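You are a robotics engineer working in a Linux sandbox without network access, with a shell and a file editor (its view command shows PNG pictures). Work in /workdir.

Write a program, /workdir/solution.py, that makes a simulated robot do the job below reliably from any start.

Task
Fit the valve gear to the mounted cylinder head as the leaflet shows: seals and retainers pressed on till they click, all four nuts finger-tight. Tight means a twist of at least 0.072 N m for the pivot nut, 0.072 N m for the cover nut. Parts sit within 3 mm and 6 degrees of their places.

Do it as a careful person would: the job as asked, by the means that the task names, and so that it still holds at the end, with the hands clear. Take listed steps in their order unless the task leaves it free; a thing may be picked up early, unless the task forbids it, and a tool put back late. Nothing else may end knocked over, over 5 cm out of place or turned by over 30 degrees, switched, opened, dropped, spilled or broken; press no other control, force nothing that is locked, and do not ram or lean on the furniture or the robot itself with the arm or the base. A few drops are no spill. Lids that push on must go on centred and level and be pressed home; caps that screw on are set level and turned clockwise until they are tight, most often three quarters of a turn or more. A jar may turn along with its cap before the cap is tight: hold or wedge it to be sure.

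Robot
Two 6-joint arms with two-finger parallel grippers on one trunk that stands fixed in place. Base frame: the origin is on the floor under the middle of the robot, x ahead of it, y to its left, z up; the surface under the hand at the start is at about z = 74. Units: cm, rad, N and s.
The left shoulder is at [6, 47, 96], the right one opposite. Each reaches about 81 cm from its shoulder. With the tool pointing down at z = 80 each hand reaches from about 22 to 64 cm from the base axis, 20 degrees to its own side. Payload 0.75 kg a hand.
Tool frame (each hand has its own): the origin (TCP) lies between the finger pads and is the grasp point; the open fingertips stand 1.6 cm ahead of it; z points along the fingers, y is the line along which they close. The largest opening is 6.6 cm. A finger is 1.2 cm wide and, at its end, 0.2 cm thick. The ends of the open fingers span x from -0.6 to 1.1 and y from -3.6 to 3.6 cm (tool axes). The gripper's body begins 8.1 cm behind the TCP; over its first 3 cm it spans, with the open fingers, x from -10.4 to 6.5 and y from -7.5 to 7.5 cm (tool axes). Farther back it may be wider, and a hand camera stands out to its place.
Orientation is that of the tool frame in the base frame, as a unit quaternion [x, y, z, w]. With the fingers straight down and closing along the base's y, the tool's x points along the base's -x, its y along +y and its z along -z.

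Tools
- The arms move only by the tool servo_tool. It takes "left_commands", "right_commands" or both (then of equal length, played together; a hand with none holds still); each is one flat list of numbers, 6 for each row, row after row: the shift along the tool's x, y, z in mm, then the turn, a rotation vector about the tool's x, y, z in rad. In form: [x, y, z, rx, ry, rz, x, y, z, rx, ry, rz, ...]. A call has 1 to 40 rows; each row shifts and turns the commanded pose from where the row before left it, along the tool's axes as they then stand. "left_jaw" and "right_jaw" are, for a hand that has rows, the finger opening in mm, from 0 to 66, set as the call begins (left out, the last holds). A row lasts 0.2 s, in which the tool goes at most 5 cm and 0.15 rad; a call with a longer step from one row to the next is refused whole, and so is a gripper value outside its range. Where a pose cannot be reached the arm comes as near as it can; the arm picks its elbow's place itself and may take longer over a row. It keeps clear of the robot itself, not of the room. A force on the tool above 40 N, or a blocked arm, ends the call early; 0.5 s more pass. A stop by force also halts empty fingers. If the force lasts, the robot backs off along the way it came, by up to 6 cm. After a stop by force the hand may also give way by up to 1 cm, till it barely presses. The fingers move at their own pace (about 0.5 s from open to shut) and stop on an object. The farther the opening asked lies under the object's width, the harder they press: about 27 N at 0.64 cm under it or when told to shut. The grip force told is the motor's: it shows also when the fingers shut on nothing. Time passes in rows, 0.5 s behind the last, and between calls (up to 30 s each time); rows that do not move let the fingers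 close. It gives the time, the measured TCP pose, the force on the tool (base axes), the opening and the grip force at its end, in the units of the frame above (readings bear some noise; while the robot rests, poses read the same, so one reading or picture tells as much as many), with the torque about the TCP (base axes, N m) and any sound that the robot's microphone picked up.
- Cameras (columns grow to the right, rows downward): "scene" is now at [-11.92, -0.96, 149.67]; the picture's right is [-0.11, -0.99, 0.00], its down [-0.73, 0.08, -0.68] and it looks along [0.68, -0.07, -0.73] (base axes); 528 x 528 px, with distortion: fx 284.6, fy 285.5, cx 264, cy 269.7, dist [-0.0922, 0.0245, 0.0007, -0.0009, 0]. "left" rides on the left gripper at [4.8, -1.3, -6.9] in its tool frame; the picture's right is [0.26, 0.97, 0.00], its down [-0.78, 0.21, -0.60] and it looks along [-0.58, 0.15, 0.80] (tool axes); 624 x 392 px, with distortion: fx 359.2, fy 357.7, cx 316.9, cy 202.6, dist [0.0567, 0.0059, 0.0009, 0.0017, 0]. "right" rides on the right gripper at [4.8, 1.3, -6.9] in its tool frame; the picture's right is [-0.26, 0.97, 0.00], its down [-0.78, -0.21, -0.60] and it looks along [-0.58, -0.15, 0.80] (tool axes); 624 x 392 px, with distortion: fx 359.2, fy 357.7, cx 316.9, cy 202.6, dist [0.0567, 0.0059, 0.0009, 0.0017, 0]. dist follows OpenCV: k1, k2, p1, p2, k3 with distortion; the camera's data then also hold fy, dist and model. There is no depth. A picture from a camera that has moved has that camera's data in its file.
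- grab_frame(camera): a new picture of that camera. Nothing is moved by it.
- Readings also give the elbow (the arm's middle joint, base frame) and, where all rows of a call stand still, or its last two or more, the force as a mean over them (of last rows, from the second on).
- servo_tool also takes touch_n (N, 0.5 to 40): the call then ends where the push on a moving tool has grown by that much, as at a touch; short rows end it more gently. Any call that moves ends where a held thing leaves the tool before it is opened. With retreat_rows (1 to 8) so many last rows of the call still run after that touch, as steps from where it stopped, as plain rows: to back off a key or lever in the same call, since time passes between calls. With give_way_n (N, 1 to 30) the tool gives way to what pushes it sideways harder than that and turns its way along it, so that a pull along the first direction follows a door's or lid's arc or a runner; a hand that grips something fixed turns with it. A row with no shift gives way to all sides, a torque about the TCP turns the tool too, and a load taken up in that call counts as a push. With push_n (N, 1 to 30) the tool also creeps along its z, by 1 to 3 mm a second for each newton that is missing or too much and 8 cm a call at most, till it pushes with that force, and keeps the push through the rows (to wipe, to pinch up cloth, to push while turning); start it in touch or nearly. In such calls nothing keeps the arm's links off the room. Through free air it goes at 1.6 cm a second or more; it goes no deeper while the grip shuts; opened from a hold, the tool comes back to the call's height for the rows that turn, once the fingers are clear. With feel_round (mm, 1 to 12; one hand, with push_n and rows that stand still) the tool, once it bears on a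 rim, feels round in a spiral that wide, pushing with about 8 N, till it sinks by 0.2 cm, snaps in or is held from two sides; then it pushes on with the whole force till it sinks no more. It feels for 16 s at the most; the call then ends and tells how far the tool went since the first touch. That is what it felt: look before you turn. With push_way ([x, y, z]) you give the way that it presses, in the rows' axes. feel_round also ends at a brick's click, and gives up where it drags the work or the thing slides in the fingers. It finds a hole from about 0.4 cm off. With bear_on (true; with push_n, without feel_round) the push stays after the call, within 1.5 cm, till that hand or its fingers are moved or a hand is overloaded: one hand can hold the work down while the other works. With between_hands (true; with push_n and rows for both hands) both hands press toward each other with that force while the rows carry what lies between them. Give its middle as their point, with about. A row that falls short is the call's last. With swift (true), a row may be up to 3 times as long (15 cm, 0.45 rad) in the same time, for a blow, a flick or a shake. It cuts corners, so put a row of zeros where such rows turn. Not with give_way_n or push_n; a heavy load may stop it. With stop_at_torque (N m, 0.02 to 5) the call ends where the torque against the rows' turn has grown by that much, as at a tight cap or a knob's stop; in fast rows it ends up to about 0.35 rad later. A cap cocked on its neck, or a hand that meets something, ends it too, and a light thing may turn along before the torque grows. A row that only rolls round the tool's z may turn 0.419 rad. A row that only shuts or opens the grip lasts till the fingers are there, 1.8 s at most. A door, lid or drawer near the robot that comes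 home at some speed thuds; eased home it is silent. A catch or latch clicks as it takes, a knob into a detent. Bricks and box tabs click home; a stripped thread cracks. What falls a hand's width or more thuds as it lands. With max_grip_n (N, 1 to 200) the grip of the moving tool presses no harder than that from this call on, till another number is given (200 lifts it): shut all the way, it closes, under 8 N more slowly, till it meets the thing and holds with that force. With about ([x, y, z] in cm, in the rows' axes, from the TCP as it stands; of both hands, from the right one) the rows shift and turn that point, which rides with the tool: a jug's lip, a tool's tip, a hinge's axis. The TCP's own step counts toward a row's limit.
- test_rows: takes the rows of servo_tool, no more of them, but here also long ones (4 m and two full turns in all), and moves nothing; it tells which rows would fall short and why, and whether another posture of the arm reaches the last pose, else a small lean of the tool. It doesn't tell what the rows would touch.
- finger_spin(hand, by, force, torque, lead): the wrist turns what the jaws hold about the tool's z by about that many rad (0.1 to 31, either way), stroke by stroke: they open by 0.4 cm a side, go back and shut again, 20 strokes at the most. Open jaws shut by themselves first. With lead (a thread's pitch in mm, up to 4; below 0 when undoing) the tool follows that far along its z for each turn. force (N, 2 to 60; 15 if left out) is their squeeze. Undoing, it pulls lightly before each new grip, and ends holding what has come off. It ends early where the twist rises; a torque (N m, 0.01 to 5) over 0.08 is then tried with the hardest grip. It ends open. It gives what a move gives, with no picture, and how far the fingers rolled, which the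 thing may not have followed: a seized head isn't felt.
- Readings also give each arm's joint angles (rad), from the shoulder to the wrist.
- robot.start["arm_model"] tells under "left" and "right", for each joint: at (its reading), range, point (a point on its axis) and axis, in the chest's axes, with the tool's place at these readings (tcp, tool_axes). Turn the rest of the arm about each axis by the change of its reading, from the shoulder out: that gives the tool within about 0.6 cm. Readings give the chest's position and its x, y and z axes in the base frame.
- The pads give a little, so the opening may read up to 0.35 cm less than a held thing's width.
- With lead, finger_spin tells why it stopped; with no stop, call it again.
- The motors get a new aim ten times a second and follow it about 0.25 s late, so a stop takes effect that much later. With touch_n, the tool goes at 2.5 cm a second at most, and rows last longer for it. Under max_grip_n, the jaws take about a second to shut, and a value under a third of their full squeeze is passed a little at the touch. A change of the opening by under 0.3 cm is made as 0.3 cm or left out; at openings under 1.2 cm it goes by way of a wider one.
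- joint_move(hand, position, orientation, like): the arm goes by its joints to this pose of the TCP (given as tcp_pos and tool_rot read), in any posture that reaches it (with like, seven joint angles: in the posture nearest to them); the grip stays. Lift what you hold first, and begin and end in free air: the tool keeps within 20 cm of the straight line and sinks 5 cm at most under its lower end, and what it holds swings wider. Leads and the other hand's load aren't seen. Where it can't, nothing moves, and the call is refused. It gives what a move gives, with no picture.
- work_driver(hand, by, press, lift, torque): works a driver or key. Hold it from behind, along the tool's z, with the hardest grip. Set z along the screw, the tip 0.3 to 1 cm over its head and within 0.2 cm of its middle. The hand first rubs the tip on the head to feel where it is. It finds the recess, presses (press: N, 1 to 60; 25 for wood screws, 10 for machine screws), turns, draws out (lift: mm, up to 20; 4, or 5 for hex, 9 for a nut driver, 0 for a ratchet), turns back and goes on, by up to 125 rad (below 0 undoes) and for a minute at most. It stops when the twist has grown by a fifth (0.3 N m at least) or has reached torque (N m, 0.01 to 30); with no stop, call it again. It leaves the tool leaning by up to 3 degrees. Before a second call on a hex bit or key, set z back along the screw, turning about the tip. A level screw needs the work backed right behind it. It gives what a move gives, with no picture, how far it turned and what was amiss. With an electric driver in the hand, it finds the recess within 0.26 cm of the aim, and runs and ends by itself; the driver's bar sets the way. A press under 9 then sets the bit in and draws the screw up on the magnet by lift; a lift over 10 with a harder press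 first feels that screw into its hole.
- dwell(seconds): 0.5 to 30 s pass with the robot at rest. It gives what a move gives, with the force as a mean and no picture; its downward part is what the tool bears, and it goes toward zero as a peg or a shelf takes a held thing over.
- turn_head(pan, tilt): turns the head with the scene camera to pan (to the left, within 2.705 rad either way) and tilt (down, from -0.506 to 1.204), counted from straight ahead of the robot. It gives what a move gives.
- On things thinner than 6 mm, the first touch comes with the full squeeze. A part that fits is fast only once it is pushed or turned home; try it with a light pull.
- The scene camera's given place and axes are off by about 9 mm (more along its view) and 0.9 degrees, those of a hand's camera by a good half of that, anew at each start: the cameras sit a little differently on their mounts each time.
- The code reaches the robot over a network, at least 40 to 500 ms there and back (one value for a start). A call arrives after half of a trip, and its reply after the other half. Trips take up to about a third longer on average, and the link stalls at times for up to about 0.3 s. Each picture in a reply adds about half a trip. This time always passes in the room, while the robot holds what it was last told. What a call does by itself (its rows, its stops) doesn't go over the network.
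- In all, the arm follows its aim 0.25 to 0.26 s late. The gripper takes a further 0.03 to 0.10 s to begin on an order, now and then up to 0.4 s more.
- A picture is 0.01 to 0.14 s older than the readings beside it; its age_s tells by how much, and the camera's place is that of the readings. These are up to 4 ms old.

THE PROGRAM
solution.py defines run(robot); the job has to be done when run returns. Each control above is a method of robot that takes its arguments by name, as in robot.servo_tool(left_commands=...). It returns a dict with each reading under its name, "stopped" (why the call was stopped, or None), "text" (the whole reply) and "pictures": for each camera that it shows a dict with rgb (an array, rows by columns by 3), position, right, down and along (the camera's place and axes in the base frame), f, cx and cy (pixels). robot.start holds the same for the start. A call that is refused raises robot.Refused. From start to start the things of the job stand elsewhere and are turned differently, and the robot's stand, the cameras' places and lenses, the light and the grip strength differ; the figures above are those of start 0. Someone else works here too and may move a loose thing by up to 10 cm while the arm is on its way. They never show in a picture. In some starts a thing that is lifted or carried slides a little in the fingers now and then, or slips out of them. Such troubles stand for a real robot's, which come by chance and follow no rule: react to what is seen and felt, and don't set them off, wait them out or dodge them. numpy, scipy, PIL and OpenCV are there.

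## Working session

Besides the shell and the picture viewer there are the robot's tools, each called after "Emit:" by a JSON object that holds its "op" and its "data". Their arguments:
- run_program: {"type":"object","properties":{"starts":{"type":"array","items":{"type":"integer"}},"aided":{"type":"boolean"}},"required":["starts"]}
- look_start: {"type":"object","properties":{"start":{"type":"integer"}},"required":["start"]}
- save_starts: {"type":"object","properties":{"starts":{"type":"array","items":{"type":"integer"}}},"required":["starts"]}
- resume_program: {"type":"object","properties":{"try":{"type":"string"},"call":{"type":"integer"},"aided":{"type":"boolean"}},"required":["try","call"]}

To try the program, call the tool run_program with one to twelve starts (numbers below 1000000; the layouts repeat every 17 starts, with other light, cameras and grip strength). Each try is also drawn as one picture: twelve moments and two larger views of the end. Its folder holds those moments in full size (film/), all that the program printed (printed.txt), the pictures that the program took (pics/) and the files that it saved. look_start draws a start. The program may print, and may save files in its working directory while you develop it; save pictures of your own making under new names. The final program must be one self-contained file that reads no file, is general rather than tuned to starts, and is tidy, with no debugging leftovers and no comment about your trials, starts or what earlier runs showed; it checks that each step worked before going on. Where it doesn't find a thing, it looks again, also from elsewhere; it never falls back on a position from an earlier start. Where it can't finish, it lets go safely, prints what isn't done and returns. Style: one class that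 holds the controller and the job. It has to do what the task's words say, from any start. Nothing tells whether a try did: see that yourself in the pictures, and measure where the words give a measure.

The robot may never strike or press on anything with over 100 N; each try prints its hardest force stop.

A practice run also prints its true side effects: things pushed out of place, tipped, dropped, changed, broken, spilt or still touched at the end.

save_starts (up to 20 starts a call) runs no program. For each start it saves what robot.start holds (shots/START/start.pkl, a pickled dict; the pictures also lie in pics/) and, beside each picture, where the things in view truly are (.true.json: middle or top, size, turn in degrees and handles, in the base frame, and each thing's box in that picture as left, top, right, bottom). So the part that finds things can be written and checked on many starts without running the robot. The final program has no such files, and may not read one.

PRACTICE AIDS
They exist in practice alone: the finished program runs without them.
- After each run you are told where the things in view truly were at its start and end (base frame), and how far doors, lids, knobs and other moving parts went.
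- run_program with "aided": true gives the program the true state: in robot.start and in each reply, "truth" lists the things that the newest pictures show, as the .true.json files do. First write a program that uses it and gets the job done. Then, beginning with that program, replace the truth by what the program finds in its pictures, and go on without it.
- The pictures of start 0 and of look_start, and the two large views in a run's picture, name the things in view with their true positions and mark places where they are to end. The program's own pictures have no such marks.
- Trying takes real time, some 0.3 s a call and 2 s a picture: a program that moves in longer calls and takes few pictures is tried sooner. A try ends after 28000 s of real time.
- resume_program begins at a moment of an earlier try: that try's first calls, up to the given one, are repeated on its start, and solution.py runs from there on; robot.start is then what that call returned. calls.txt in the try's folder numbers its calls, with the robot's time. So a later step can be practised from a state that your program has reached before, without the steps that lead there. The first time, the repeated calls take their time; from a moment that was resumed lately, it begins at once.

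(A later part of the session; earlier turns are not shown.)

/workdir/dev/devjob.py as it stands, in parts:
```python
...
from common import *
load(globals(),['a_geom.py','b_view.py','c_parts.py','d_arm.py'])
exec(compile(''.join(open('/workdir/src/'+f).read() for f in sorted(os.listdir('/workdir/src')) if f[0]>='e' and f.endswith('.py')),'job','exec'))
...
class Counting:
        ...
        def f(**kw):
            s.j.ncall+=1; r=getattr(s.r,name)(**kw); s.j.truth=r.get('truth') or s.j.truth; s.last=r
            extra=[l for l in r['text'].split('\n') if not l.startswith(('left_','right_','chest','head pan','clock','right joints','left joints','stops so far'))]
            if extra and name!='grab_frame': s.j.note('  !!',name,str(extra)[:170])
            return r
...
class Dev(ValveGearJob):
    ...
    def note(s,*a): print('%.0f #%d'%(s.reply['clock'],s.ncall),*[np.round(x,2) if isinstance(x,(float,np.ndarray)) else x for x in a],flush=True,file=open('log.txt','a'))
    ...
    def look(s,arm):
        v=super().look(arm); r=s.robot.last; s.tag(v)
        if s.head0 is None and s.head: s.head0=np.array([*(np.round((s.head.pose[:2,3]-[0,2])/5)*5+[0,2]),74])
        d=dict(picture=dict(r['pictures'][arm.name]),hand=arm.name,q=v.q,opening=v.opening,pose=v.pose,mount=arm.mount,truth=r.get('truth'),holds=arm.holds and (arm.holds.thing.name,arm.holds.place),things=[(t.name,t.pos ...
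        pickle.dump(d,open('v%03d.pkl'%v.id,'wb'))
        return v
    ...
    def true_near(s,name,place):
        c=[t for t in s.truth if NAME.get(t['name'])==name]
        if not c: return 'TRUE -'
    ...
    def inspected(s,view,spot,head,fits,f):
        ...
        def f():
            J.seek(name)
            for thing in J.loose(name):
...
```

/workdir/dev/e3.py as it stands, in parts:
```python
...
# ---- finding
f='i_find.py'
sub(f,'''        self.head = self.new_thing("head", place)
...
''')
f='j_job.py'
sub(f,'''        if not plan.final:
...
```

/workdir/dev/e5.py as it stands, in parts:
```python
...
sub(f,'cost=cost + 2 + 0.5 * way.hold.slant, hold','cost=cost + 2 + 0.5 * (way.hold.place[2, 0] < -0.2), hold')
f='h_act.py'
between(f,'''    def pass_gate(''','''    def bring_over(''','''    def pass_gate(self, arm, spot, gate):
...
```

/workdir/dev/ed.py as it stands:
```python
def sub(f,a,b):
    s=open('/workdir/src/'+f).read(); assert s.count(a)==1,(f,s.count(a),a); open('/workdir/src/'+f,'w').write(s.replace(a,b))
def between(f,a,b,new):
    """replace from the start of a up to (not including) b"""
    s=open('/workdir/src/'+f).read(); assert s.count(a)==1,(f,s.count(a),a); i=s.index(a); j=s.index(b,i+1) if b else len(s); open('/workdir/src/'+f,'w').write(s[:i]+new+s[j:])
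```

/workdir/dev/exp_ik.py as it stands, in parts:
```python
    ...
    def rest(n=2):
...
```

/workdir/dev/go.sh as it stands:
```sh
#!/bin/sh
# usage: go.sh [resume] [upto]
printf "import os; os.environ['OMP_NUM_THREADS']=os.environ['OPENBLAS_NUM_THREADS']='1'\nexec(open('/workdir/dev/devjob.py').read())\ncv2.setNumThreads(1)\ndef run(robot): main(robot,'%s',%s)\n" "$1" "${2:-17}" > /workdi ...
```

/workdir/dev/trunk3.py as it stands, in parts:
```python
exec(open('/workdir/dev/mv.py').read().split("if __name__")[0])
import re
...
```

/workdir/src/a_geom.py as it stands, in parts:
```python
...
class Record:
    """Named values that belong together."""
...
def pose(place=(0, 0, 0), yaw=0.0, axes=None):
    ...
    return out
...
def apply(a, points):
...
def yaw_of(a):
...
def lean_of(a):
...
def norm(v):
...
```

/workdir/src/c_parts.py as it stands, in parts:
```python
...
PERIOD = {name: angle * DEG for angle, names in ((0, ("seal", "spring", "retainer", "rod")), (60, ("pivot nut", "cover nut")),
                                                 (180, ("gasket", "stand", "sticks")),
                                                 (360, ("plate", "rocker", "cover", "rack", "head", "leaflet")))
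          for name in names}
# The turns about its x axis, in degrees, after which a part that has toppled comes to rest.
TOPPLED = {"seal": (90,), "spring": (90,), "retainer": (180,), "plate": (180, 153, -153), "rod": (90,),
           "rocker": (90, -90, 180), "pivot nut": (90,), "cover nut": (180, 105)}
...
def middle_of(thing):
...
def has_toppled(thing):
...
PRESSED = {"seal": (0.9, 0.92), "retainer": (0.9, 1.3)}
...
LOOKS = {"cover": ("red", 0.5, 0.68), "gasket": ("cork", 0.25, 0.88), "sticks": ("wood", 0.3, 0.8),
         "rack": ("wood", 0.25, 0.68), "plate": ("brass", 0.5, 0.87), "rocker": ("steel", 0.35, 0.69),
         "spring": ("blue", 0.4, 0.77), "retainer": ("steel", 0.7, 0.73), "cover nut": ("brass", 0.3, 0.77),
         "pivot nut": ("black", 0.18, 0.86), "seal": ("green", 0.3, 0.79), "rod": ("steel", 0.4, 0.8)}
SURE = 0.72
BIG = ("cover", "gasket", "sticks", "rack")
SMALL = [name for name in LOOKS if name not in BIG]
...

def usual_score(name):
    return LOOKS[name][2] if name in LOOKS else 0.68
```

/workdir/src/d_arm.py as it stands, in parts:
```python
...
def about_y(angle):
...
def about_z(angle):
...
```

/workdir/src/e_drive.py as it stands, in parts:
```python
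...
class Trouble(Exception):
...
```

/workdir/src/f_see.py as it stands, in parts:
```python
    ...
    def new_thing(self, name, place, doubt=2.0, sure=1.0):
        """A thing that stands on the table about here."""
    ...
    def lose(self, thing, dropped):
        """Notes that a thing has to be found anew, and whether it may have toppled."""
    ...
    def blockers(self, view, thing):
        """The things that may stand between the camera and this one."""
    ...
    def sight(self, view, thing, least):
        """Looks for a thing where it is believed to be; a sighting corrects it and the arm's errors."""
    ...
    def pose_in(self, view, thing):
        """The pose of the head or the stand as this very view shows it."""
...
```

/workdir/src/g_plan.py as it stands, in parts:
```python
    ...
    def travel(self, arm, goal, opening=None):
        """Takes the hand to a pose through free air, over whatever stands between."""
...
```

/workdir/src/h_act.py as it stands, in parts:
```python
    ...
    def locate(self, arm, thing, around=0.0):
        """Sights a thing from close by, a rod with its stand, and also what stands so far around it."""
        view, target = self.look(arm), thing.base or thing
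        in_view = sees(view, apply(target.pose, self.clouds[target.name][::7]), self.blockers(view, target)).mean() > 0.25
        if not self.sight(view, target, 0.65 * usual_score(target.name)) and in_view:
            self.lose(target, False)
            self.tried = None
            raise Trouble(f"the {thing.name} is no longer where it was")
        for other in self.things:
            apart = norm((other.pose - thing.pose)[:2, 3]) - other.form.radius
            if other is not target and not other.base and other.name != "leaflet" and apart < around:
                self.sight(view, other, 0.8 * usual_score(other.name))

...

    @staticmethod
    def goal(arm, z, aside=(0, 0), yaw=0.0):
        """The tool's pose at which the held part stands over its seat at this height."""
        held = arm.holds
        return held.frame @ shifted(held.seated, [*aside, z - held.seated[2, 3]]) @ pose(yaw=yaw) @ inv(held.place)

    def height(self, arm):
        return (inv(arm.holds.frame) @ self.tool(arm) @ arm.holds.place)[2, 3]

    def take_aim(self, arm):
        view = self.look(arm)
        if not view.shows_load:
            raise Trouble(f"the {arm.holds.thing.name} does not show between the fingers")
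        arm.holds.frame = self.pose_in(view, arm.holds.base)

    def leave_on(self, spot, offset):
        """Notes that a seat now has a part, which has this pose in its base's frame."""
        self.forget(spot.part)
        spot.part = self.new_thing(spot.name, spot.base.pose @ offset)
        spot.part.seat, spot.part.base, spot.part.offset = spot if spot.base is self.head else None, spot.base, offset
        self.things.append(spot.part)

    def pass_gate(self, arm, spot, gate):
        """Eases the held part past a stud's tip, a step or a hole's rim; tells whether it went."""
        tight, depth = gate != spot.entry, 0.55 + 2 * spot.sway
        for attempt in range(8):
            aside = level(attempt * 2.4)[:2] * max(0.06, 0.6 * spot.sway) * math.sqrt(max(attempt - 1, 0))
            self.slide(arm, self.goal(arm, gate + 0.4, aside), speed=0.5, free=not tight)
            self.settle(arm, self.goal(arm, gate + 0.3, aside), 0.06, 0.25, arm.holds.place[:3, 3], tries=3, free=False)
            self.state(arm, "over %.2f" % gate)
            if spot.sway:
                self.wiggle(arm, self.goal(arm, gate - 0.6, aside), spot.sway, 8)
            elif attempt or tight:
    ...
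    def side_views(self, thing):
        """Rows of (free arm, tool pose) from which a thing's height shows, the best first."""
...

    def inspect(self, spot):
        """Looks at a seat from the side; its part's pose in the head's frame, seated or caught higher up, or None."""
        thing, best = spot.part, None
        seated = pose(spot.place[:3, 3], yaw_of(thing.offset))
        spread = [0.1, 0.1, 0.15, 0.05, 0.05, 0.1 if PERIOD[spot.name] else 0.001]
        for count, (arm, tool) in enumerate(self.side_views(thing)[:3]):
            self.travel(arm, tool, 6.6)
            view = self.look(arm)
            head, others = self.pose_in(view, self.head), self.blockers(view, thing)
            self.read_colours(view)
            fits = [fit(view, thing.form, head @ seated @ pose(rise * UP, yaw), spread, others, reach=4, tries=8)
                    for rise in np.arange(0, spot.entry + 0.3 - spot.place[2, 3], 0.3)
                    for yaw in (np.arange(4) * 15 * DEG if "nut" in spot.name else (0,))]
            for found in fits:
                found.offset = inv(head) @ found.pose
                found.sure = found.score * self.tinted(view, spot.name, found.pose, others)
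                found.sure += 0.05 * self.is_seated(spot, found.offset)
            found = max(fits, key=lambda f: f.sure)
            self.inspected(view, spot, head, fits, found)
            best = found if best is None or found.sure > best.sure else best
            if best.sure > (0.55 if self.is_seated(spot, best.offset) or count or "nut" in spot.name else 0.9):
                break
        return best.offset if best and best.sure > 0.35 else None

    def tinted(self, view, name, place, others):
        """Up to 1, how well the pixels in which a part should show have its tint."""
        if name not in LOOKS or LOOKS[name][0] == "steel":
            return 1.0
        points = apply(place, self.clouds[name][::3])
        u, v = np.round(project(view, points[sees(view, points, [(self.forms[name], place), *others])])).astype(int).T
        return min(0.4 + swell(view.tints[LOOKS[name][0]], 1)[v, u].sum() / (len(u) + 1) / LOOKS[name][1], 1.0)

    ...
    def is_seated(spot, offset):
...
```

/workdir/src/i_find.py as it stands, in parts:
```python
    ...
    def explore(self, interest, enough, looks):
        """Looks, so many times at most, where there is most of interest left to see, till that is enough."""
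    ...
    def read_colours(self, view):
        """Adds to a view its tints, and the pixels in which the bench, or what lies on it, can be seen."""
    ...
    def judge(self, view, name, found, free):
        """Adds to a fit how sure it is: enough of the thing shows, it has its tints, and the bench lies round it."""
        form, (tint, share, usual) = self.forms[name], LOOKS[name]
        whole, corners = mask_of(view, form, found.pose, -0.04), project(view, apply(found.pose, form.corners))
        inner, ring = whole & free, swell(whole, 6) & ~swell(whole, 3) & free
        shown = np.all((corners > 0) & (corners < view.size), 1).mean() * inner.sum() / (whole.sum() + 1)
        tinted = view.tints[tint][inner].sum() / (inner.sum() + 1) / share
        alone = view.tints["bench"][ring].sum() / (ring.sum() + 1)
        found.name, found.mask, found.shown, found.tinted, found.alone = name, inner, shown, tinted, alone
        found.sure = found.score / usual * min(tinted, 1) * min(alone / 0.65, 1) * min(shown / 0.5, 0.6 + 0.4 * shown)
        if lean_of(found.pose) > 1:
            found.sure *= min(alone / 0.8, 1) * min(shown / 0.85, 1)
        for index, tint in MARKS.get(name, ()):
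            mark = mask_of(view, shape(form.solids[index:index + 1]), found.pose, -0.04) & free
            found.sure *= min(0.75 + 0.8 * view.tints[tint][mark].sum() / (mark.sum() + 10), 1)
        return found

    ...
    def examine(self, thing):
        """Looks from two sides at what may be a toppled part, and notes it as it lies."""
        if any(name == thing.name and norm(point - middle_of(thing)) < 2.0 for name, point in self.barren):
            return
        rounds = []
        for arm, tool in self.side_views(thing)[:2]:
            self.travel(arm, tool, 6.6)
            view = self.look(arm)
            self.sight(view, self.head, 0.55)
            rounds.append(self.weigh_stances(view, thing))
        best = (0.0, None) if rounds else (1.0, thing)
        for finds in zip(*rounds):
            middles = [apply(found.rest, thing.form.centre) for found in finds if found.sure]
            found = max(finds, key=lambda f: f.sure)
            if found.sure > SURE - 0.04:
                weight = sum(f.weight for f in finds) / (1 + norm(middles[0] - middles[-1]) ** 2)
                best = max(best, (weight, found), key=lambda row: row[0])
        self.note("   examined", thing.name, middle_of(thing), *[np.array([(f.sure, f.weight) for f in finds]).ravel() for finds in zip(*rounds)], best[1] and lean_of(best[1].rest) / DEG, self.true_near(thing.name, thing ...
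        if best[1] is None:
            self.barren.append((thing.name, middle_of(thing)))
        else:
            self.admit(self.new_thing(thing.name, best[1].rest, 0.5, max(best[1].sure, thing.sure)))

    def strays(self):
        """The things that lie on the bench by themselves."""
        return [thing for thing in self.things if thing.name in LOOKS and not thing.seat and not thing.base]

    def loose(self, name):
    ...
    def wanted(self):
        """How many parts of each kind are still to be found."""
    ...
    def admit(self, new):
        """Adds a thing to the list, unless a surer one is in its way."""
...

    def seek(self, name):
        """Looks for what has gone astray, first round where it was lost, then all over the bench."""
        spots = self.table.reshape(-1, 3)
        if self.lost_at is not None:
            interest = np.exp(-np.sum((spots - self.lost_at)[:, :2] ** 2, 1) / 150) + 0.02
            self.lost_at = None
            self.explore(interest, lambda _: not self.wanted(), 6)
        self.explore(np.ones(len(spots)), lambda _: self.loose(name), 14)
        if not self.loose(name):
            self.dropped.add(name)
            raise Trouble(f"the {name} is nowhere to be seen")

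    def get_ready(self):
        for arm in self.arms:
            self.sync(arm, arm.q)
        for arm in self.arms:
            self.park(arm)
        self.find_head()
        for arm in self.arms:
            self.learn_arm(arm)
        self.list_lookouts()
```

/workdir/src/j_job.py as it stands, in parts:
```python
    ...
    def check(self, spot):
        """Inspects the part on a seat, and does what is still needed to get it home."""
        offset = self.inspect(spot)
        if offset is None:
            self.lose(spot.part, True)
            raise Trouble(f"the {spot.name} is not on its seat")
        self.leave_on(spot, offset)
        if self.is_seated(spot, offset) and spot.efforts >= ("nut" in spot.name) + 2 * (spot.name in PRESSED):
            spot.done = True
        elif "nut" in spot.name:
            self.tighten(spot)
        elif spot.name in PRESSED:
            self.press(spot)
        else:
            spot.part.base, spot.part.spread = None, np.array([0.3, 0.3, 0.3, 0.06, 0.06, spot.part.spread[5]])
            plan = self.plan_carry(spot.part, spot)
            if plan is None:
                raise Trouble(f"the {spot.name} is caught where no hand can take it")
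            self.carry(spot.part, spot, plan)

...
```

```bash
cd /workdir; python3 - <<'E'
import sys; sys.path.insert(0,'dev')
from ed import *
sub('c_parts.py','"retainer": (180,), "plate"','"retainer": (180, 90), "plate"')
sub('c_parts.py','''def usual_score(name):
    return LOOKS[name][2] if name in LOOKS else 0.68
''','''def usual_score(thing):
    return (LOOKS[thing.name][2] if thing.name in LOOKS else 0.68) * (0.72 if has_toppled(thing) else 1)
''')
sub('h_act.py','0.65 * usual_score(target.name)','0.65 * usual_score(target)')
sub('h_act.py','0.8 * usual_score(other.name)','0.8 * usual_score(other)')
between('i_find.py','''        best = (0.0, None) if rounds else (1.0, thing)''','''    def strays(self):''','''        best, sure = (0.0, thing), max([found.sure for finds in rounds for found in finds], default=thing.sure)
        for finds in zip(*rounds):
            middles = [apply(found.rest, thing.form.centre) for found in finds if found.sure] or [0.0]
            weight = sum(f.weight for f in finds) / (1 + 2 * max(norm(middles[0] - middles[-1]) - 0.5, 0) ** 2)
            best = max(best, (weight, max(finds, key=lambda f: f.sure)), key=lambda row: row[0])
        self.note("   examined", thing.name, middle_of(thing), *[np.array([(f.sure, f.weight) for f in finds]).ravel() for finds in zip(*rounds)], sure, lean_of(best[1].rest) / DEG, self.true_near(thing.name, thing.pose))
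        if sure > SURE - 0.08:
            self.admit(self.new_thing(thing.name, best[1].rest, 0.5, max(sure, SURE + 0.03)))
        else:
            self.barren.append((thing.name, middle_of(thing)))

''')
E
grep -n "usual_score" src/*; grep -n "DROP\|TROUBLE\|examined\|PLAN\|belief" runs/033_start27/log.txt runs/033_start19/log.txt | cut -d: -f3- | cut -c1-220 | grep -v "belief" | sed -n 1,90p
```

```text
src/c_parts.py:245:def usual_score(thing):
src/h_act.py:19:        if not self.sight(view, target, 0.65 * usual_score(target)) and in_view:
src/h_act.py:26:                self.sight(view, other, 0.8 * usual_score(other))
226 #69 DROP retainer 3.11
246 #78    examined retainer [31.81 -0.43 74.45] [0.84 0.76 0.85 0.79] [0.51 0.5  0.55 0.55] 0.0 TRUE [-22.5   7.8   0. ] yaw 48 tilt 0
270 #89 DROP rocker 3.15
291 #98    examined rocker [44.    1.27 74.5 ] [1.02 1.17 1.16 1.16] [0.74 0.68 0.61 0.45] [0.65 0.45 0.66 0.55] [0.78 0.51 0.87 0.67] 0.0 TRUE [-10.4   9.4   0. ] yaw 168 tilt 0
319 #109 DROP pivot nut 4.42
336 #118    examined pivot nut [35.59  7.52 74.6 ] [0.99 0.94 1.05 1.  ] [0.69 0.63 0.68 0.63] 0.0 TRUE [-17.2  13.1   4.1] yaw -130 tilt 51
364 #130 DROP cover nut 2.83
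384 #139    examined cover nut [36.76  3.45 74.5 ] [1.01 0.98 1.03 1.  ] [0.59 0.52 0.63 0.51] [0.72 0.61 0.78 0.7 ] 0.0 TRUE [-13.9  30.2   0. ] yaw -3 tilt 0
408 #150 DROP plate 2.59
432 #159    examined plate [ 38.71 -14.64  74.77] [0.91 0.74 0.84 0.67] [0.63 0.29 0.6  0.29] [0.42 0.12 0.42 0.15] [0.33 0.11 0.44 0.16] 0.0 TRUE [ -4.87 -33.69   0.  ] yaw -16 tilt 0
443 #164 TROUBLE the rod is no longer where it was
488 #180 DROP rod 3.79
515 #190    examined rod [42.37 -4.98 74.3 ] [0.78 0.63 0.31 0.27] 90.0 TRUE [-12.2   3.   -0.1] yaw -17 tilt 90
515 #190 PLAN rod [47.62 -6.39] right t65 B c7.0 at[0. 0.] h173>0 
529 #193 TROUBLE the rod is no longer where it was
545 #200    examined rod [42.32 -5.02 74.3 ] [0.95 0.67 0.65 0.51] 90.0 TRUE [-12.2   3.   -0.1] yaw -17 tilt 90
545 #200 PLAN rod [36.94 -3.73] left t75 B c12.6 at[0. 0.] h170>0 
558 #203 TROUBLE the rod lies otherwise than it seemed from afar
561 #204 PLAN rod [37.29 -3.88] left t75 B c13.7 at[0. 0.] h173>0 
570 #208 TROUBLE the rod is no longer where it was
589 #216    examined rod [42.1  -5.25 74.3 ] [0.82 0.65 0.27 0.23] 90.0 TRUE [-12.2   3.   -0.1] yaw -17 tilt 90
589 #216 PLAN rod [47.59 -6.44] left t75 B c12.5 at[0. 0.] h172>0 
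600 #220 TROUBLE the rod is no longer where it was
625 #229    examined rod [44.19 -5.88 74.3 ] [0.73 0.56 1.02 0.71] 90.0 TRUE [-12.2   3.   -0.1] yaw -17 tilt 90
625 #229 PLAN rod [37.18 -3.65] left t70 B c13.5 at[0. 0.] h175>0 
651 #244 TROUBLE the fingers missed the rod
670 #252    examined rod [42.02 -6.03 74.3 ] [0.81 0.6  0.66 0.5 ] 90.0 TRUE [-12.2   3.   -0.1] yaw -17 tilt 90
687 #258    examined rod [41.95 -6.15 74.3 ] [0.74 0.54 0.6  0.41] 90.0 TRUE [-12.2   3.   -0.1] yaw -17 tilt 90
706 #266    examined rod [41.98 -6.38 74.3 ] [0.84 0.62 0.63 0.43] 90.0 TRUE [-12.2   3.   -0.1] yaw -17 tilt 90
732 #275    examined rod [41.95 -6.1  74.3 ] [0.92 0.66 0.87 0.65] 90.0 TRUE [-12.5   1.9  -0.1] yaw -21 tilt 90
749 #285 DROP rocker 2.67
777 #295    examined rocker [35.84 20.2  74.5 ] [0.89 0.94 1.   1.04] [0.68 0.55 0.68 0.55] [0.7  0.63 0.64 0.46] [0.73 0.48 0.73 0.56] 0.0 TRUE [-18.5  28.3   0. ] yaw -52 tilt 0
803 #303    examined rod [42.01 -6.04 74.3 ] [0.76 0.57 0.79 0.59] 90.0 TRUE [-12.5   1.9  -0.1] yaw -21 tilt 90
841 #319 DROP retainer 2.51
863 #328    examined retainer [32.44 -1.4  74.45] [0.98 0.95 1.   0.95] [0.56 0.56 0.62 0.61] 0.0 TRUE [-22.    6.7   0. ] yaw -51 tilt 0
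878 #334    examined rod [42.09 -6.13 74.3 ] [0.74 0.57 0.59 0.4 ] 90.0 TRUE [-12.5   1.9  -0.1] yaw -21 tilt 90
907 #342    examined rod [41.91 -6.41 74.3 ] [0.85 0.6  0.67 0.49] 90.0 TRUE [-12.5   1.9  -0.1] yaw -21 tilt 90
928 #353 DROP cover nut 4.6
958 #363    examined cover nut [36.79  6.24 74.5 ] [0.59 0.5  0.58 0.48] [0.88 0.85 0.88 0.85] [0.65 0.58 0.67 0.61] 180.0 TRUE [-17.7  14.4   0. ] yaw -106 tilt 180
958 #363 PLAN cover nut [36.84  5.97] right t135 A c10.2 at[-0.  -0.4] h-74>0 RIGHT
1006 #385    examined cover nut [41.94  6.6  74.77] [0.53 0.45 0.57 0.51] [0.62 0.57 0.45 0.35] [0.85 0.77 0.67 0.62] 105.0 TRUE [-12.5  14.7  -0.6] yaw -74 tilt 106
1006 #385 PLAN cover nut [41.85  6.63] left t115 A c5.2 at[ 0.  -0.5] h7>0 RIGHT
1052 #408    examined cover nut [40.68  6.25 74.5 ] [1.03 0.99 1.03 1.  ] [0.62 0.56 0.62 0.54] [0.7  0.59 0.74 0.62] 0.0 TRUE [-13.8  14.4   0. ] yaw -95 tilt 0
1078 #420 DROP seal 3.76
1098 #429    examined seal [34.14  3.09 74.45] [0.91 0.83 0.87 0.83] [0.75 0.66 0.7  0.62] 0.0 TRUE [-20.3  11.2   0. ] yaw 42 tilt 180
1118 #439 DROP spring 3.85
1138 #448    examined spring [32.09 -9.58 75.5 ] [0.96 0.51 0.92 0.52] [0.84 0.48 0.76 0.35] 0.0 TRUE [-22.4  -1.4   0. ] yaw -179 tilt 0
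217 #71 DROP retainer 4.45
235 #80    examined retainer [36.22 -6.12 74.45] [0.77 0.76 0.17 0.17] [0.28 0.28 0.1  0.1 ] 0.0 TRUE [-18.5  -8.    0. ] yaw -152 tilt 0
255 #90 DROP rocker 3.96
284 #100    examined rocker [37.88  3.7  74.5 ] [1.11 1.07 1.09 1.1 ] [0.63 0.48 0.64 0.42] [0.64 0.5  0.79 0.57] [0.7  0.6  0.82 0.5 ] 0.0 TRUE [-16.7   1.8   0. ] yaw -156 tilt 0
304 #110 DROP pivot nut 2.22
331 #120    examined pivot nut [40.94 -0.05 74.7 ] [0.57 0.48 0.59 0.51] [0.64 0.54 0.68 0.57] 90.0 TRUE [-13.7  -2.   -0.3] yaw 32 tilt 90
331 #120 PLAN pivot nut [40.62  0.48] left t110 A c1.4 at[ 0.  -0.5] h-58>0 RIGHT
336 #124 TROUBLE the pivot nut is no longer where it was
355 #132    examined pivot nut [40.86 -0.09 74.7 ] [0.57 0.5  0.7  0.59] [0.69 0.58 0.78 0.72] 90.0 TRUE [-13.7  -2.   -0.3] yaw 32 tilt 90
355 #132 PLAN pivot nut [40.67  0.37] left t110 A c1.4 at[ 0.  -0.5] h-54>0 RIGHT
360 #136 TROUBLE the pivot nut is no longer where it was
377 #144    examined pivot nut [40.93 -0.13 74.7 ] [0.59 0.52 0.7  0.58] [0.68 0.57 0.78 0.72] 90.0 TRUE [-13.7  -2.   -0.3] yaw 32 tilt 90
377 #144 PLAN pivot nut [40.66  0.34] left t110 A c1.4 at[ 0.  -0.5] h-54>0 RIGHT
382 #148 TROUBLE the pivot nut is no longer where it was
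399 #156    examined pivot nut [40.9  -0.05 74.7 ] [0.57 0.51 0.71 0.6 ] [0.68 0.57 0.76 0.7 ] 90.0 TRUE [-13.7  -2.   -0.3] yaw 32 tilt 90
399 #156 PLAN pivot nut [40.66  0.35] left t110 A c1.4 at[ 0.  -0.5] h-54>0 RIGHT
404 #160 TROUBLE the pivot nut is no longer where it was
419 #168    examined pivot nut [40.98 -0.06 74.7 ] [0.56 0.49 0.6  0.53] [0.64 0.54 0.68 0.57] 90.0 TRUE [-13.7  -2.   -0.3] yaw 32 tilt 90
419 #168 PLAN pivot nut [41.37 -0.41] left t70 B c1.5 at[ 0.  -0.5] h135>0 RIGHT
426 #172 TROUBLE the pivot nut is no longer where it was
444 #180    examined pivot nut [40.94 -0.03 74.7 ] [0.55 0.47 0.73 0.63] [0.64 0.54 0.72 0.66] 0.0 TRUE [-13.7  -2.   -0.3] yaw 32 tilt 90
463 #191 DROP cover nut 3.72
481 #200    examined cover nut [35.6   8.08 74.5 ] [0.69 0.55 1.03 1.  ] [0.12 0.08 0.46 0.39] [0.65 0.51 0.65 0.58] 0.0 TRUE [-19.    6.2   0. ] yaw 79 tilt 0
502 #211 DROP plate 4.54
524 #220    examined plate [ 33.83 -14.17  74.77] [0.98 0.77 0.96 0.79] [0.6  0.24 0.77 0.4 ] [0.44 0.1  0.36 0.09] [0.46 0.13 0.42 0.15] 0.0 TRUE [-21.6  -15.24   0.  ] yaw -51 tilt 0
550 #231 DROP rod 4.78
618 #256 DROP rocker 3.66
638 #265    examined rocker [33.06 -7.45 74.5 ] [0.81 0.58 0.76 0.47] [0.61 0.44 0.48 0.25] [0.56 0.22 0.53 0.4 ] [0.65 0.61 0.68 0.72] 0.0 TRUE [-21.5  -9.2  -0.3] yaw -127 tilt 177
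689 #286 DROP retainer 2.85
709 #295    examined retainer [34.54  0.8  74.45] [0.96 0.9  0.97 0.94] [0.65 0.64 0.61 0.61] 0.0 TRUE [-20.  -1.   0.] yaw 153 tilt 0
777 #316 DROP cover nut 3.61
796 #326    examined cover nut [35.58  6.4  74.5 ] [1.07 1.07 1.07 1.07] [0.71 0.69 0.76 0.75] [0.74 0.73 0.76 0.74] 0.0 TRUE [-6.9 -7.7  0. ] yaw 25 tilt 0
803 #332    examined pivot nut [40.73 -0.06 74.7 ] [0.58 0.54 0.46 0.41] [0.77 0.7  0.51 0.44] 90.0 TRUE [-13.7  -2.   -0.3] yaw 32 tilt 90
816 #338 TROUBLE the arm was stopped on its way
845 #354 DROP seal 3.23
864 #363    examined seal [36.89 13.32 74.45] [0.81 0.73 0.95 0.82] [0.69 0.59 0.8  0.69] 0.0 TRUE [-17.6  11.5   0. ] yaw 45 tilt 0
918 #383 DROP spring 2.42
936 #392    examined spring [40.36  7.78 75.12] [0.6  0.27 0.59 0.27] [0.88 0.41 0.85 0.38] 90.0 TRUE [-14.4   6.1  -0.3] yaw -9 tilt 90
972 #402 PLAN spring [42.33  7.16] left t70 A c1.2 at[ 0.  -0.5] h170>0 RIGHT
1018 #424    examined spring [40.98 13.75 75.5 ] [0.87 0.42 1.06 0.57] [0.51 0.28 0.87 0.49] 0.0 TRUE [-13.5  12.    0. ] yaw -140 tilt 0
1040 #432    examined rod [29.94  5.62 74.3 ] [0.15 0.15 0.32 0.27] None TRUE [-36.1  -3.1 -69.5] yaw 59 tilt 90
```

```bash
cd /workdir; sed -n '/^515 #190 PLAN/,/^651 #244 TROUBLE/p' runs/033_start27/log.txt | grep " rod " | grep -v "finds\|belief\|rod in stand" | cut -c1-170; python3 - <<'E'
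import sys; sys.path.insert(0,'/workdir/dev')
from ed import *
between('c_parts.py','def usual_score(thing):',None,'''def usual_score(name, place):
    """How well a thing's edges usually fit; black or thin ones show fewer of them when they lie on their side."""
    dim = name in ("pivot nut", "rod") and lean_of(place) > 1
    return (LOOKS[name][2] if name in LOOKS else 0.68) * (0.82 if dim else 1)
''')
sub('h_act.py','''        if not self.sight(view, target, 0.65 * usual_score(target)) and in_view:''','''        least = (0.55 if has_toppled(target) else 0.65) * usual_score(target.name, target.pose)
        if not self.sight(view, target, least) and in_view:''')
sub('h_act.py','0.8 * usual_score(other)','0.8 * usual_score(other.name, other.pose)')
sub('i_find.py','''        form, (tint, share, usual) = self.forms[name], LOOKS[name]
''','''        form, (tint, share, _), usual = self.forms[name], LOOKS[name], usual_score(name, found.pose)
''')
E
```

```text
515 #190 PLAN rod [47.62 -6.39] right t65 B c7.0 at[0. 0.] h173>0 
529 #193   v58 rod score 0.52 len 86 sur 0.5 mm [ 0.5 -1.7 -0.5] deg [ 0.2  0.5 -0.4]
529 #193 TROUBLE the rod is no longer where it was
545 #200    examined rod [42.32 -5.02 74.3 ] [0.95 0.67 0.65 0.51] 90.0 TRUE [-12.2   3.   -0.1] yaw -17 tilt 90
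545 #200 PLAN rod [36.94 -3.73] left t75 B c12.6 at[0. 0.] h170>0 
558 #203   v62 rod score 0.64 len 140 sur 0.7 mm [ 3.5 -1.5 -0. ] deg [-0.3  0.6  0.7]
558 #203 TROUBLE the rod lies otherwise than it seemed from afar
561 #204 PLAN rod [37.29 -3.88] left t75 B c13.7 at[0. 0.] h173>0 
568 #206   v63 rod score 0.60 len 142 sur 1.1 mm [ 0.1 -0.3 -0. ] deg [-1.3  0.4 -0.1]
570 #208   v64 rod score 0.46 len 130 sur 0.7 mm [ 0.2  0.2 -0.1] deg [-0.6  0.  -0. ]
570 #208 TROUBLE the rod is no longer where it was
589 #216    examined rod [42.1  -5.25 74.3 ] [0.82 0.65 0.27 0.23] 90.0 TRUE [-12.2   3.   -0.1] yaw -17 tilt 90
589 #216 PLAN rod [47.59 -6.44] left t75 B c12.5 at[0. 0.] h172>0 
597 #218   v68 rod score 0.62 len 97 sur 2.4 mm [-3.  -0.4  1.6] deg [ 0.7  2.8 -2.3]
600 #220   v69 rod score 0.81 len 106 sur 5.3 mm [ 5.7 -2.4 -3.2] deg [-0.7 -4.3  1.8]
600 #220 TROUBLE the rod is no longer where it was
625 #229    examined rod [44.19 -5.88 74.3 ] [0.73 0.56 1.02 0.71] 90.0 TRUE [-12.2   3.   -0.1] yaw -17 tilt 90
625 #229 PLAN rod [37.18 -3.65] left t70 B c13.5 at[0. 0.] h175>0 
638 #232   v73 rod score 0.56 len 136 sur 1.8 mm [ 3.1 -0.1 -1.5] deg [-0.   1.   0.8]
641 #234   v74 rod score 0.77 len 126 sur 2.3 mm [ 0.4 -0.4 -1.7] deg [-0.3 -0.5  0.5]
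650 #243 gripped rod 0.0 24.0
```

```bash
cd /workdir; for s in 51 44 39; do echo == $s; sed -n '/CHECKPOINT 13/,/CHECKPOINT 15/p' runs/028_start$s/log.txt | grep -v "  v[0-9]* \(head\|sticks\|cover nut\)" | cut -c1-200 | head -42; done
```

```text
== 51
1498 #696 CHECKPOINT 13 call 696
1498 #696 PLAN gasket [ 46.71 -26.82] right t0 A c1.3 at[-4.7  0. ] h-92>-90 
1513 #698   v126 gasket score 0.80 len 231 sur 0.8 mm [0.2 0.3 1. ] deg [ 0.3 -0.2 -0.2]
1516 #700   v127 gasket score 0.90 len 124 sur 1.2 mm [-0.3 -0.2 -0.7] deg [-0.7 -0.  -0.1]
1520 #703 gripped gasket 0.61 6.4
1525 #706   v128 gasket score 0.92 len 57 sur 0.9 mm [-0.2  0.  -0.6] deg [-0.7  0.4  0.1]
1527 #708   v129 gasket score 0.94 len 57 sur 0.6 mm [-0.  -0.  -0.7] deg [-0.3  0.5  0.1]
1531 #712     over 16.00 mm [-0.5 -1.1] z 16.15 deg [-0.2 -0.  -0.2] F [-2. -3.  0.] w 0.61
1533 #715   v130 gasket score 0.92 len 57 sur 0.7 mm [-0.   0.5 -0.4] deg [1.  0.4 0.3]
1533 #715     past mm [-1.  -0.8] z 15.28 deg [0.5 0.4 0.4] F [-1. -2.  2.] w 0.61 TRUE [ 0.  -0.1 15.9] yaw 0 tilt 5
1536 #716     down mm [-0.8 -1.2] z 14.38 deg [-0.  -0.2  0. ] F [2. 2. 3.] w 0.61
1538 #717     down mm [-0.2 -1.1] z 13.45 deg [-0.1 -0.3  0. ] F [3. 2. 4.] w 0.65
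1540 #718     down mm [ 1.2 -2.6] z 12.57 deg [-0.1 -0.4 -0. ] F [3. 2. 3.] w 0.65
1541 #719     down mm [ 2.1 -3.9] z 11.53 deg [-0.4 -0.3  0.8] F [ 3. -0.  4.] w 0.61
1543 #720     down mm [ 2.6 -3.4] z 11.08 deg [-0.1 -0.4 -0. ] F [-2. -6.  6.] w 0.68
1545 #721     down mm [ 2.2 -2. ] z 10.68 deg [ 0.1 -0.3 -0.1] F [-1. -5.  6.] w 0.68
1547 #722     down mm [ 2.3 -2.1] z 10.66 deg [-0.  -0.4 -0. ] F [-4. -9.  5.] w 0.68
1554 #726 INSPECT v131 gasket score 0.53 sure 0.58 len 290 seat 0.58 other 0.48 [-0.08  0.    9.26] yaw 1 tilt 1 True TRUE [-0.6  0.  11.4] yaw 7 tilt 23
1554 #726 DONE gasket TRUE [-0.6  0.  11.4] yaw 7 tilt 23
1554 #726 CHECKPOINT 14 call 726
1554 #726 PLAN cover [44.68 18.99] left t35 B c1.8 at[0. 0.] h179>0 
1563 #729   v132 cover score 0.43 len 371 sur 3.8 mm [ 1.6 -1.3  2.3] deg [0.5 1.3 0.9]
1563 #729 TROUBLE the cover is no longer where it was
1563 #729 CHECKPOINT t02 call 729
1570 #732    finds [('cover', np.float64(0.97)), ('cover nut', np.float64(1.02))]
1570 #732 explored left 100.73 {}
1570 #732 PLAN cover [44.73 19.01] left t35 B c1.8 at[0. 0.] h179>0 
1576 #734   v134 cover score 0.71 len 373 sur 2.0 mm [ 3.6 -4.  -2.8] deg [-0.2 -0.5 -0. ]
1576 #734   v134 stand score 0.51 len 46 sur 2.5 mm [-1.1 -1.3 -1.4] deg [ 0.5 -0.3 -1. ]
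1576 #734 TROUBLE the cover lies otherwise than it seemed from afar
1576 #734 CHECKPOINT t03 call 734
1578 #735 PLAN cover [45.1  18.61] left t30 B skew c4.3 at[-1.8  0. ] h179>0 
1581 #737   v135 cover score 0.77 len 305 sur 1.9 mm [-0.9  1.2 -1.8] deg [-0.  -0.  -0.2]
1581 #737   v135 stand score 0.00 len 0 sur 0.0 mm [0. 0. 0.] deg [0. 0. 0.]
1583 #739   v136 cover score 0.40 len 292 sur 2.5 mm [-0.7  0.7  1.6] deg [0.6 0.1 0.2]
1583 #739 TROUBLE the cover is no longer where it was
1583 #739 CHECKPOINT t04 call 739
1591 #742    finds [('cover', np.float64(1.08)), ('cover nut', np.float64(0.95))]
1591 #742 explored left 104.24 {}
1591 #742 PLAN cover [44.71 18.84] left t40 B c2.7 at[1.8 0. ] h179>0 
1599 #744   v138 cover score 0.67 len 327 sur 1.6 mm [ 2.5 -0.9 -2.2] deg [-0.1 -0.3  0.1]
1599 #744   v138 stand score 0.69 len 105 sur 3.0 mm [ 2.  -1.8  2.7] deg [ 0.   0.5 -0.2]
== 44
1841 #1003 CHECKPOINT 13 call 1003
1841 #1003 PLAN gasket [ 58.07 -28.18] right t10 A c5.1 at[-4.7  2.3] h-90>90 
1855 #1005   v125 gasket score 0.89 len 212 sur 1.1 mm [-1.3  1.9  1.8] deg [ 0.1  1.7 -0.2]
1855 #1005 TROUBLE the gasket lies otherwise than it seemed from afar
1855 #1005 CHECKPOINT t02 call 1005
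1857 #1006 PLAN gasket [ 57.95 -27.99] right t10 B c3.0 at[-4.7  0. ] h90>90 
1868 #1008   v126 gasket score 0.91 len 164 sur 0.7 mm [-0.4  0.   0.6] deg [ 0.1  0.1 -0.2]
1870 #1010   v127 gasket score 0.91 len 59 sur 1.6 mm [-0.5 -0.4 -0.8] deg [-0.5 -0.3 -0. ]
1877 #1016 gripped gasket 0.59 8.0
1882 #1019   v128 gasket score 0.85 len 33 sur 1.4 mm [-0.3  0.5 -0.7] deg [-2.3  0.2  0.6]
1883 #1021   v129 gasket score 0.87 len 33 sur 0.6 mm [-0.1  0.1 -0.6] deg [-1.   0.4  0.1]
1888 #1025     over 16.00 mm [-1.2 -0.5] z 16.1 deg [-0.1  0.3 -0. ] F [ 0.  0. -3.] w 0.59
1890 #1028   v130 gasket score 0.87 len 33 sur 0.7 mm [ 0.1 -0.4 -0.2] deg [ 0.1  0.5 -0.4]
1890 #1028     past mm [-0.6 -0.4] z 15.14 deg [ 0.   0.3 -0.7] F [-2. -0.  1.] w 0.59 TRUE [ 0.  -0.1 16.1] yaw -1 tilt 8
1892 #1029     down mm [-1.9 -0.7] z 13.66 deg [-0.2  0.6  0.1] F [0. 1. 2.] w 0.59
1894 #1030     down mm [-1.5 -1.6] z 12.17 deg [-0.4  0.5  0. ] F [1. 1. 3.] w 0.55
1896 #1031     down mm [-2.4 -2. ] z 10.57 deg [-0.6  0.8 -0. ] F [ 1. -0.  2.] w 0.55
1903 #1035 INSPECT v131 gasket score 0.59 sure 0.64 len 276 seat 0.64 other 0.48 [-0.02 -0.03  9.23] yaw 0 tilt 1 True TRUE [-1.9 -0.5 10.7] yaw 8 tilt 34
1903 #1035 DONE gasket TRUE [-1.9 -0.5 10.7] yaw 8 tilt 34
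1903 #1035 CHECKPOINT 14 call 1035
1903 #1035 PLAN cover [63.85 15.8 ] left t35 B skew c8.1 at[1.8 0. ] h-97>-135 STAGE [39.73  4.49]
1913 #1038   v132 cover score 0.73 len 365 sur 1.8 mm [-0.2 -0.3 -2.4] deg [ 0.   0.8 -0.1]
1915 #1040   v133 cover score 0.67 len 366 sur 2.1 mm [ 0.3 -0.6 -1.8] deg [-0.4 -0.6  0.2]
1923 #1048 gripped cover 2.15 33.1
1928 #1051   v134 cover score 0.59 len 329 sur 2.0 mm [-0.6 -1.3 -1.1] deg [-0.1  0.2  1.1]
1928 #1051   v134 cover score 0.59 len 329 sur 1.3 mm [-0.6 -1.4 -1.1] deg [-0.2  0.2  1.1]
1934 #1055 PLAN cover [39.73  4.49] right t30 B c1.1 at[0. 0.] h45>0 
1944 #1058   v135 cover score 0.72 len 324 sur 0.4 mm [ 0.9 -0.1 -0.2] deg [-0.2 -0.  -0.3]
1944 #1058   v135 stand score 0.00 len 0 sur 0.0 mm [0. 0. 0.] deg [0. 0. 0.]
1947 #1060   v136 cover score 0.62 len 307 sur 0.6 mm [-0.   0.1 -0.5] deg [-0.   0.1  0.2]
1950 #1063 gripped cover 2.15 32.7
1956 #1066   v137 cover score 0.58 len 286 sur 1.2 mm [1.2 0.8 0.2] deg [ 0.8 -0.4  0. ]
1956 #1066   v137 cover score 0.58 len 286 sur 0.8 mm [1.2 0.8 0.3] deg [ 0.8 -0.5 -0. ]
1958 #1068   v138 cover score 0.58 len 287 sur 0.2 mm [-0.1  0.2 -0.1] deg [0.1 0.1 0. ]
1958 #1068   v138 cover score 0.58 len 286 sur 0.1 mm [-0.1  0.1 -0. ] deg [0.1 0.1 0. ]
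1960 #1071     over 16.00 mm [-0.7 -0.4] z 16.05 deg [-0.3  0.2  0.2] F [ 3.  4. -4.] w 2.15
1963 #1074   v139 cover score 0.57 len 285 sur 0.5 mm [0.8 0.2 0.2] deg [ 0.3 -0.7  0.2]
1963 #1074   v139 cover score 0.56 len 285 sur 0.4 mm [0.8 0.1 0.3] deg [ 0.2 -0.7  0.2]
1963 #1074     past mm [-0.  -0.5] z 15.26 deg [ 0.1 -0.7  0.1] F [-4. -4. -2.] w 2.15 TRUE [ 0.   0.  15.4] yaw 0 tilt 1
1965 #1075     down mm [-0.4 -0.7] z 14.11 deg [-0.1 -0.1 -0. ] F [-4. -4. -1.] w 2.15
1967 #1076     down mm [-0.7 -0.5] z 12.74 deg [-0.   0.2 -0.1] F [-3. -1. -0.] w 2.15
1969 #1077     down mm [2.1 0.9] z 12.65 deg [-0.  -0.9  0.1] F [-0.  3. 14.] w 2.15
== 39
1410 #651 CHECKPOINT 13 call 651
1410 #651 PLAN gasket [ 54.13 -30.61] right t0 A c1.2 at[-4.7  0. ] h100>-90 
1428 #653   v113 gasket score 0.82 len 237 sur 0.9 mm [-0.1 -0.2 -0.8] deg [ 0.4  5.6 -0.1]
1430 #655   v114 gasket score 0.88 len 153 sur 1.0 mm [ 0.1  0.7 -0.7] deg [0.2 0.4 0.1]
1434 #658 gripped gasket 0.82 0.0
1436 #659 TROUBLE the gasket has left the fingers
1436 #659 CHECKPOINT t01 call 659
1442 #663    finds [('gasket', np.float64(1.01)), ('sticks', np.float64(1.0))]
1442 #663 explored right 67.83 {}
1442 #663 PLAN gasket [ 54.1  -30.61] right t0 B c1.2 at[-4.7  0. ] h-80>90 
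1457 #665   v116 gasket score 0.82 len 238 sur 0.9 mm [ 0.3 -0.3 -0.9] deg [ 0.4  5.7 -0.1]
1460 #667   v117 gasket score 0.89 len 149 sur 0.9 mm [ 0.1  0.6 -0.7] deg [0.3 0.4 0.2]
1465 #671 gripped gasket 1.06 0.1
1466 #672 TROUBLE the gasket has left the fingers
1466 #672 CHECKPOINT t02 call 672
1476 #676    finds [('gasket', np.float64(1.02)), ('sticks', np.float64(0.85))]
1476 #676 explored right 66.68 {}
1476 #676 PLAN gasket [ 54.13 -30.63] right t0 B c1.2 at[-4.7  0. ] h-80>90 
1495 #678   v119 gasket score 0.81 len 241 sur 0.9 mm [-0.  -0.  -0.8] deg [0.4 5.7 0.3]
1498 #680   v120 gasket score 0.89 len 162 sur 0.7 mm [ 0.1  0.4 -0.6] deg [ 0.1  0.4 -0. ]
1503 #684 gripped gasket 1.12 0.1
1504 #685 TROUBLE the fingers missed the gasket
1504 #685 CHECKPOINT t03 call 685
1508 #687 PLAN gasket [ 54.13 -30.61] right t0 A c1.7 at[-2.3 -4.8] h10>180 
1528 #689   v121 gasket score 0.83 len 394 sur 0.2 mm [ 1.7  0.2 -0.4] deg [ 0.2 -0.6  0.1]
1530 #691   v122 gasket score 0.81 len 253 sur 0.4 mm [ 0.1 -0.2 -0. ] deg [-0.2 -0.1 -0.1]
1536 #696 gripped gasket 0.92 0.0
1538 #697 TROUBLE the gasket has left the fingers
1538 #697 CHECKPOINT t04 call 697
1547 #701    finds [('gasket', np.float64(1.0)), ('sticks', np.float64(0.98))]
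1547 #701 explored right 68.3 {}
1547 #701 PLAN gasket [ 53.81 -30.81] right t0 A c1.2 at[-4.7  0. ] h93>-90 
1563 #703   v124 gasket score 0.84 len 237 sur 0.8 mm [-0.2 -0.2 -1.9] deg [ 3.9  2.4 -0. ]
1566 #705   v125 gasket score 0.90 len 152 sur 0.8 mm [ 0.4  0.3 -0.5] deg [0.3 0.2 0.1]
1570 #709 gripped gasket 0.99 0.1
1579 #712   v126 gasket score 0.82 len 67 sur 0.6 mm [-0.2  0.1 -0.3] deg [-0.4  0.2  0.2]
1581 #714   v127 gasket score 0.81 len 66 sur 0.3 mm [ 0.   0.1 -0.1] deg [-0.5  0.2  0.1]
1584 #717     over 16.00 mm [-0.6 -0.6] z 16.15 deg [-0.1  0.1  0. ] F [-7. -7. -2.] w 0.59
1587 #720   v128 gasket score 0.89 len 67 sur 0.4 mm [-0.1 -0.1 -0.3] deg [-0.5  0.3  0.1]
1587 #720     past mm [0.3 0.2] z 15.53 deg [-0.3 -0.  -0. ] F [-0. -2.  2.] w 0.59 TRUE [ 0.1  0.  15.7] yaw 180 tilt 1
1589 #721     down mm [ 0.6 -0.6] z 14.51 deg [-0.1  0.2  0.2] F [-1.  0.  2.] w 0.59
1591 #722     down mm [ 0.5 -0.3] z 13.34 deg [0.2 0.1 0.2] F [2. 2. 3.] w 0.59
```

```bash
cd /workdir; python3 - <<'E'
import sys; sys.path.insert(0,'/workdir/dev')
from ed import *
between('h_act.py','    def inspect(self, spot):','    def tinted(','''    @staticmethod
    def perches(spot):
        """The poses, from its seat, in which a part may have come to rest."""
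        rises = np.arange(0, spot.entry + 0.3 - spot.place[2, 3], 0.3)
        poses = [pose(rise * UP, yaw) for rise in rises for yaw in (np.arange(4) * 15 * DEG if "nut" in spot.name else (0,))]
        if spot.name == "gasket":
            for tilt, side, yaw in itertools.product(np.arange(-32, 33, 8) * DEG, (5.7, -5.7), (-8 * DEG, 0, 8 * DEG)):
                poses.append(pose([0, side, 4.6 * abs(math.sin(tilt))], axes=about_z(yaw) @ about_y(tilt)) @ pose([0, -side, 0]))
        return poses

    def inspect(self, spot):
        """Looks at a seat from the side; its part's pose in the head's frame and how sure that is."""
        thing, best = spot.part, Record(sure=0.0)
        seated = pose(spot.place[:3, 3], yaw_of(thing.offset))
        spread = [0.1, 0.1, 0.15, 0.05, 0.05, 0.1 if PERIOD[spot.name] else 0.001]
        for count, (arm, tool) in enumerate(self.side_views(thing)[:3]):
            self.travel(arm, tool, 6.6)
            view = self.look(arm)
            head, others = self.pose_in(view, self.head), self.blockers(view, thing)
            self.read_colours(view)
            fits = [fit(view, thing.form, head @ seated @ perch, spread, others, reach=4, tries=8) for perch in self.perches(spot)]
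            for found in fits:
                found.offset = inv(head) @ found.pose
                found.sure = found.score * self.tinted(view, spot.name, found.pose, others)
                found.sure += 0.05 * self.is_seated(spot, found.offset)
            self.inspected(view, spot, head, fits, max(fits, key=lambda f: f.sure))
            best = max(fits + [best], key=lambda f: f.sure)
            if best.sure > SEEN and (self.is_seated(spot, best.offset) or count or "nut" in spot.name):
                break
        return best

''')
sub('c_parts.py','SURE = 0.72\n','SURE, SEEN = 0.72, 0.67  # what a find needs on the bench, and on its seat\n')
between('j_job.py','        offset = self.inspect(spot)','            spot.done = True','''        found = self.inspect(spot)
        if found.sure < SEEN:
            self.lose(spot.part, True)
            self.look_for_lost()
            if found.sure < 0.35 or not self.wanted()[spot.name]:
                raise Trouble(f"the {spot.name} is not on its seat")
        self.leave_on(spot, found.offset)
        if self.is_seated(spot, found.offset) and spot.efforts >= ("nut" in spot.name) + 2 * (spot.name in PRESSED):
''')
between('i_find.py','    def seek(self, name):','    def get_ready','''    def look_for_lost(self):
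        """Looks round the place where something was lost, till all parts are accounted for."""
        if self.lost_at is not None:
            interest = np.exp(-np.sum((self.table - self.lost_at)[..., :2] ** 2, -1).ravel() / 150) + 0.02
            self.lost_at = None
            self.explore(interest, lambda _: not self.wanted(), 6)

    def seek(self, name):
        """Makes sure that a loose part of this kind is known, if need be by looking all over the bench."""
        self.look_for_lost()
        self.explore(np.ones(self.table[..., 0].size), lambda _: self.loose(name), 14)
        if not self.loose(name):
            self.dropped.add(name)
            raise Trouble(f"the {name} is nowhere to be seen")

''')
E
dev/go.sh 028_start51/ck_13.pkl 14; cat solution.py
```

```text
import os; os.environ['OMP_NUM_THREADS']=os.environ['OPENBLAS_NUM_THREADS']='1'
exec(open('/workdir/dev/devjob.py').read())
cv2.setNumThreads(1)
def run(robot): main(robot,'028_start51/ck_13.pkl',14)
```

Emit:
{"op": "resume_program", "data": {"try": "028_start51", "call": 696, "aided": true}}

```text
start 51: the program ran to its end; ended at 1627 s after 47 calls; force stops 2, the hardest at 42 N; side effects: none; picture: runs/036_start51/film.png
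truly, at the start (base frame, cm): valve spring middle [29.8, 29.0, 75.5], turned 35.0 degrees; push rod middle [35.5, 21.0, 79.8], turned -90.0 degrees; rocker arm middle [25.1, -30.4, 74.5], turned 128.0 degrees; valve spring middle [39.3, -17.7, 75.5], turned -2.0 degrees; push rod middle [35.5, 17.0, 79.8], turned -90.0 degrees; rocker arm middle [32.1, -10.5, 74.5], turned -69.0 degrees; guide plate middle [33.0, -32.7, 74.8], turned 180.0 degrees; cork gasket middle [47.6, -26.9, 74.6], turned -92.0 degrees; rocker cover middle [45.6, 18.9, 77.5], turned 89.0 degrees; stem seal middle [36.9, 26.8, 74.4], turned 13.0 degrees; spring retainer middle [30.5, 2.7, 74.4], turned -173.0 degrees; spring retainer middle [24.7, -36.7, 74.4], turned -62.0 degrees; pivot nut middle [51.6, 8.1, 74.6], turned 44.0 degrees; pivot nut middle [30.3, 20.6, 74.6], turned -176.0 degrees; cover nut middle [55.9, -16.1, 74.5], turned -88.0 degrees; cover nut middle [40.4, 7.4, 74.5], turned 50.0 degrees
truly, at the end (base frame, cm): valve spring middle [42.8, -0.8, 83.9], turned -141.0 degrees; push rod middle [47.9, -0.8, 81.0], turned 12.0 degrees; rocker arm middle [45.5, -5.1, 86.7], turned -90.0 degrees; valve spring middle [42.8, -5.2, 83.9], turned 165.0 degrees; push rod middle [47.9, -5.2, 81.0], turned -51.0 degrees; rocker arm middle [45.5, -0.7, 86.7], turned -90.0 degrees; guide plate middle [46.6, -3.0, 84.2], turned -91.0 degrees; cork gasket middle [43.5, -3.3, 85.2], turned -86.0 degrees; rocker cover middle [45.6, 18.9, 77.5], turned 89.0 degrees; stem seal middle [42.8, -0.8, 83.5], turned 124.0 degrees; spring retainer middle [42.8, -0.8, 85.6], turned -37.0 degrees; spring retainer middle [42.8, -5.2, 85.6], turned 137.0 degrees; pivot nut middle [45.5, -5.2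, 87.7], turned -107.0 degrees; pivot nut middle [45.5, -0.8, 87.6], turned 93.0 degrees; cover nut middle [40.4, 7.4, 74.5], turned 50.0 degrees; steel plate middle [32.5, 50.0, 74.9], turned -90.0 degrees
```

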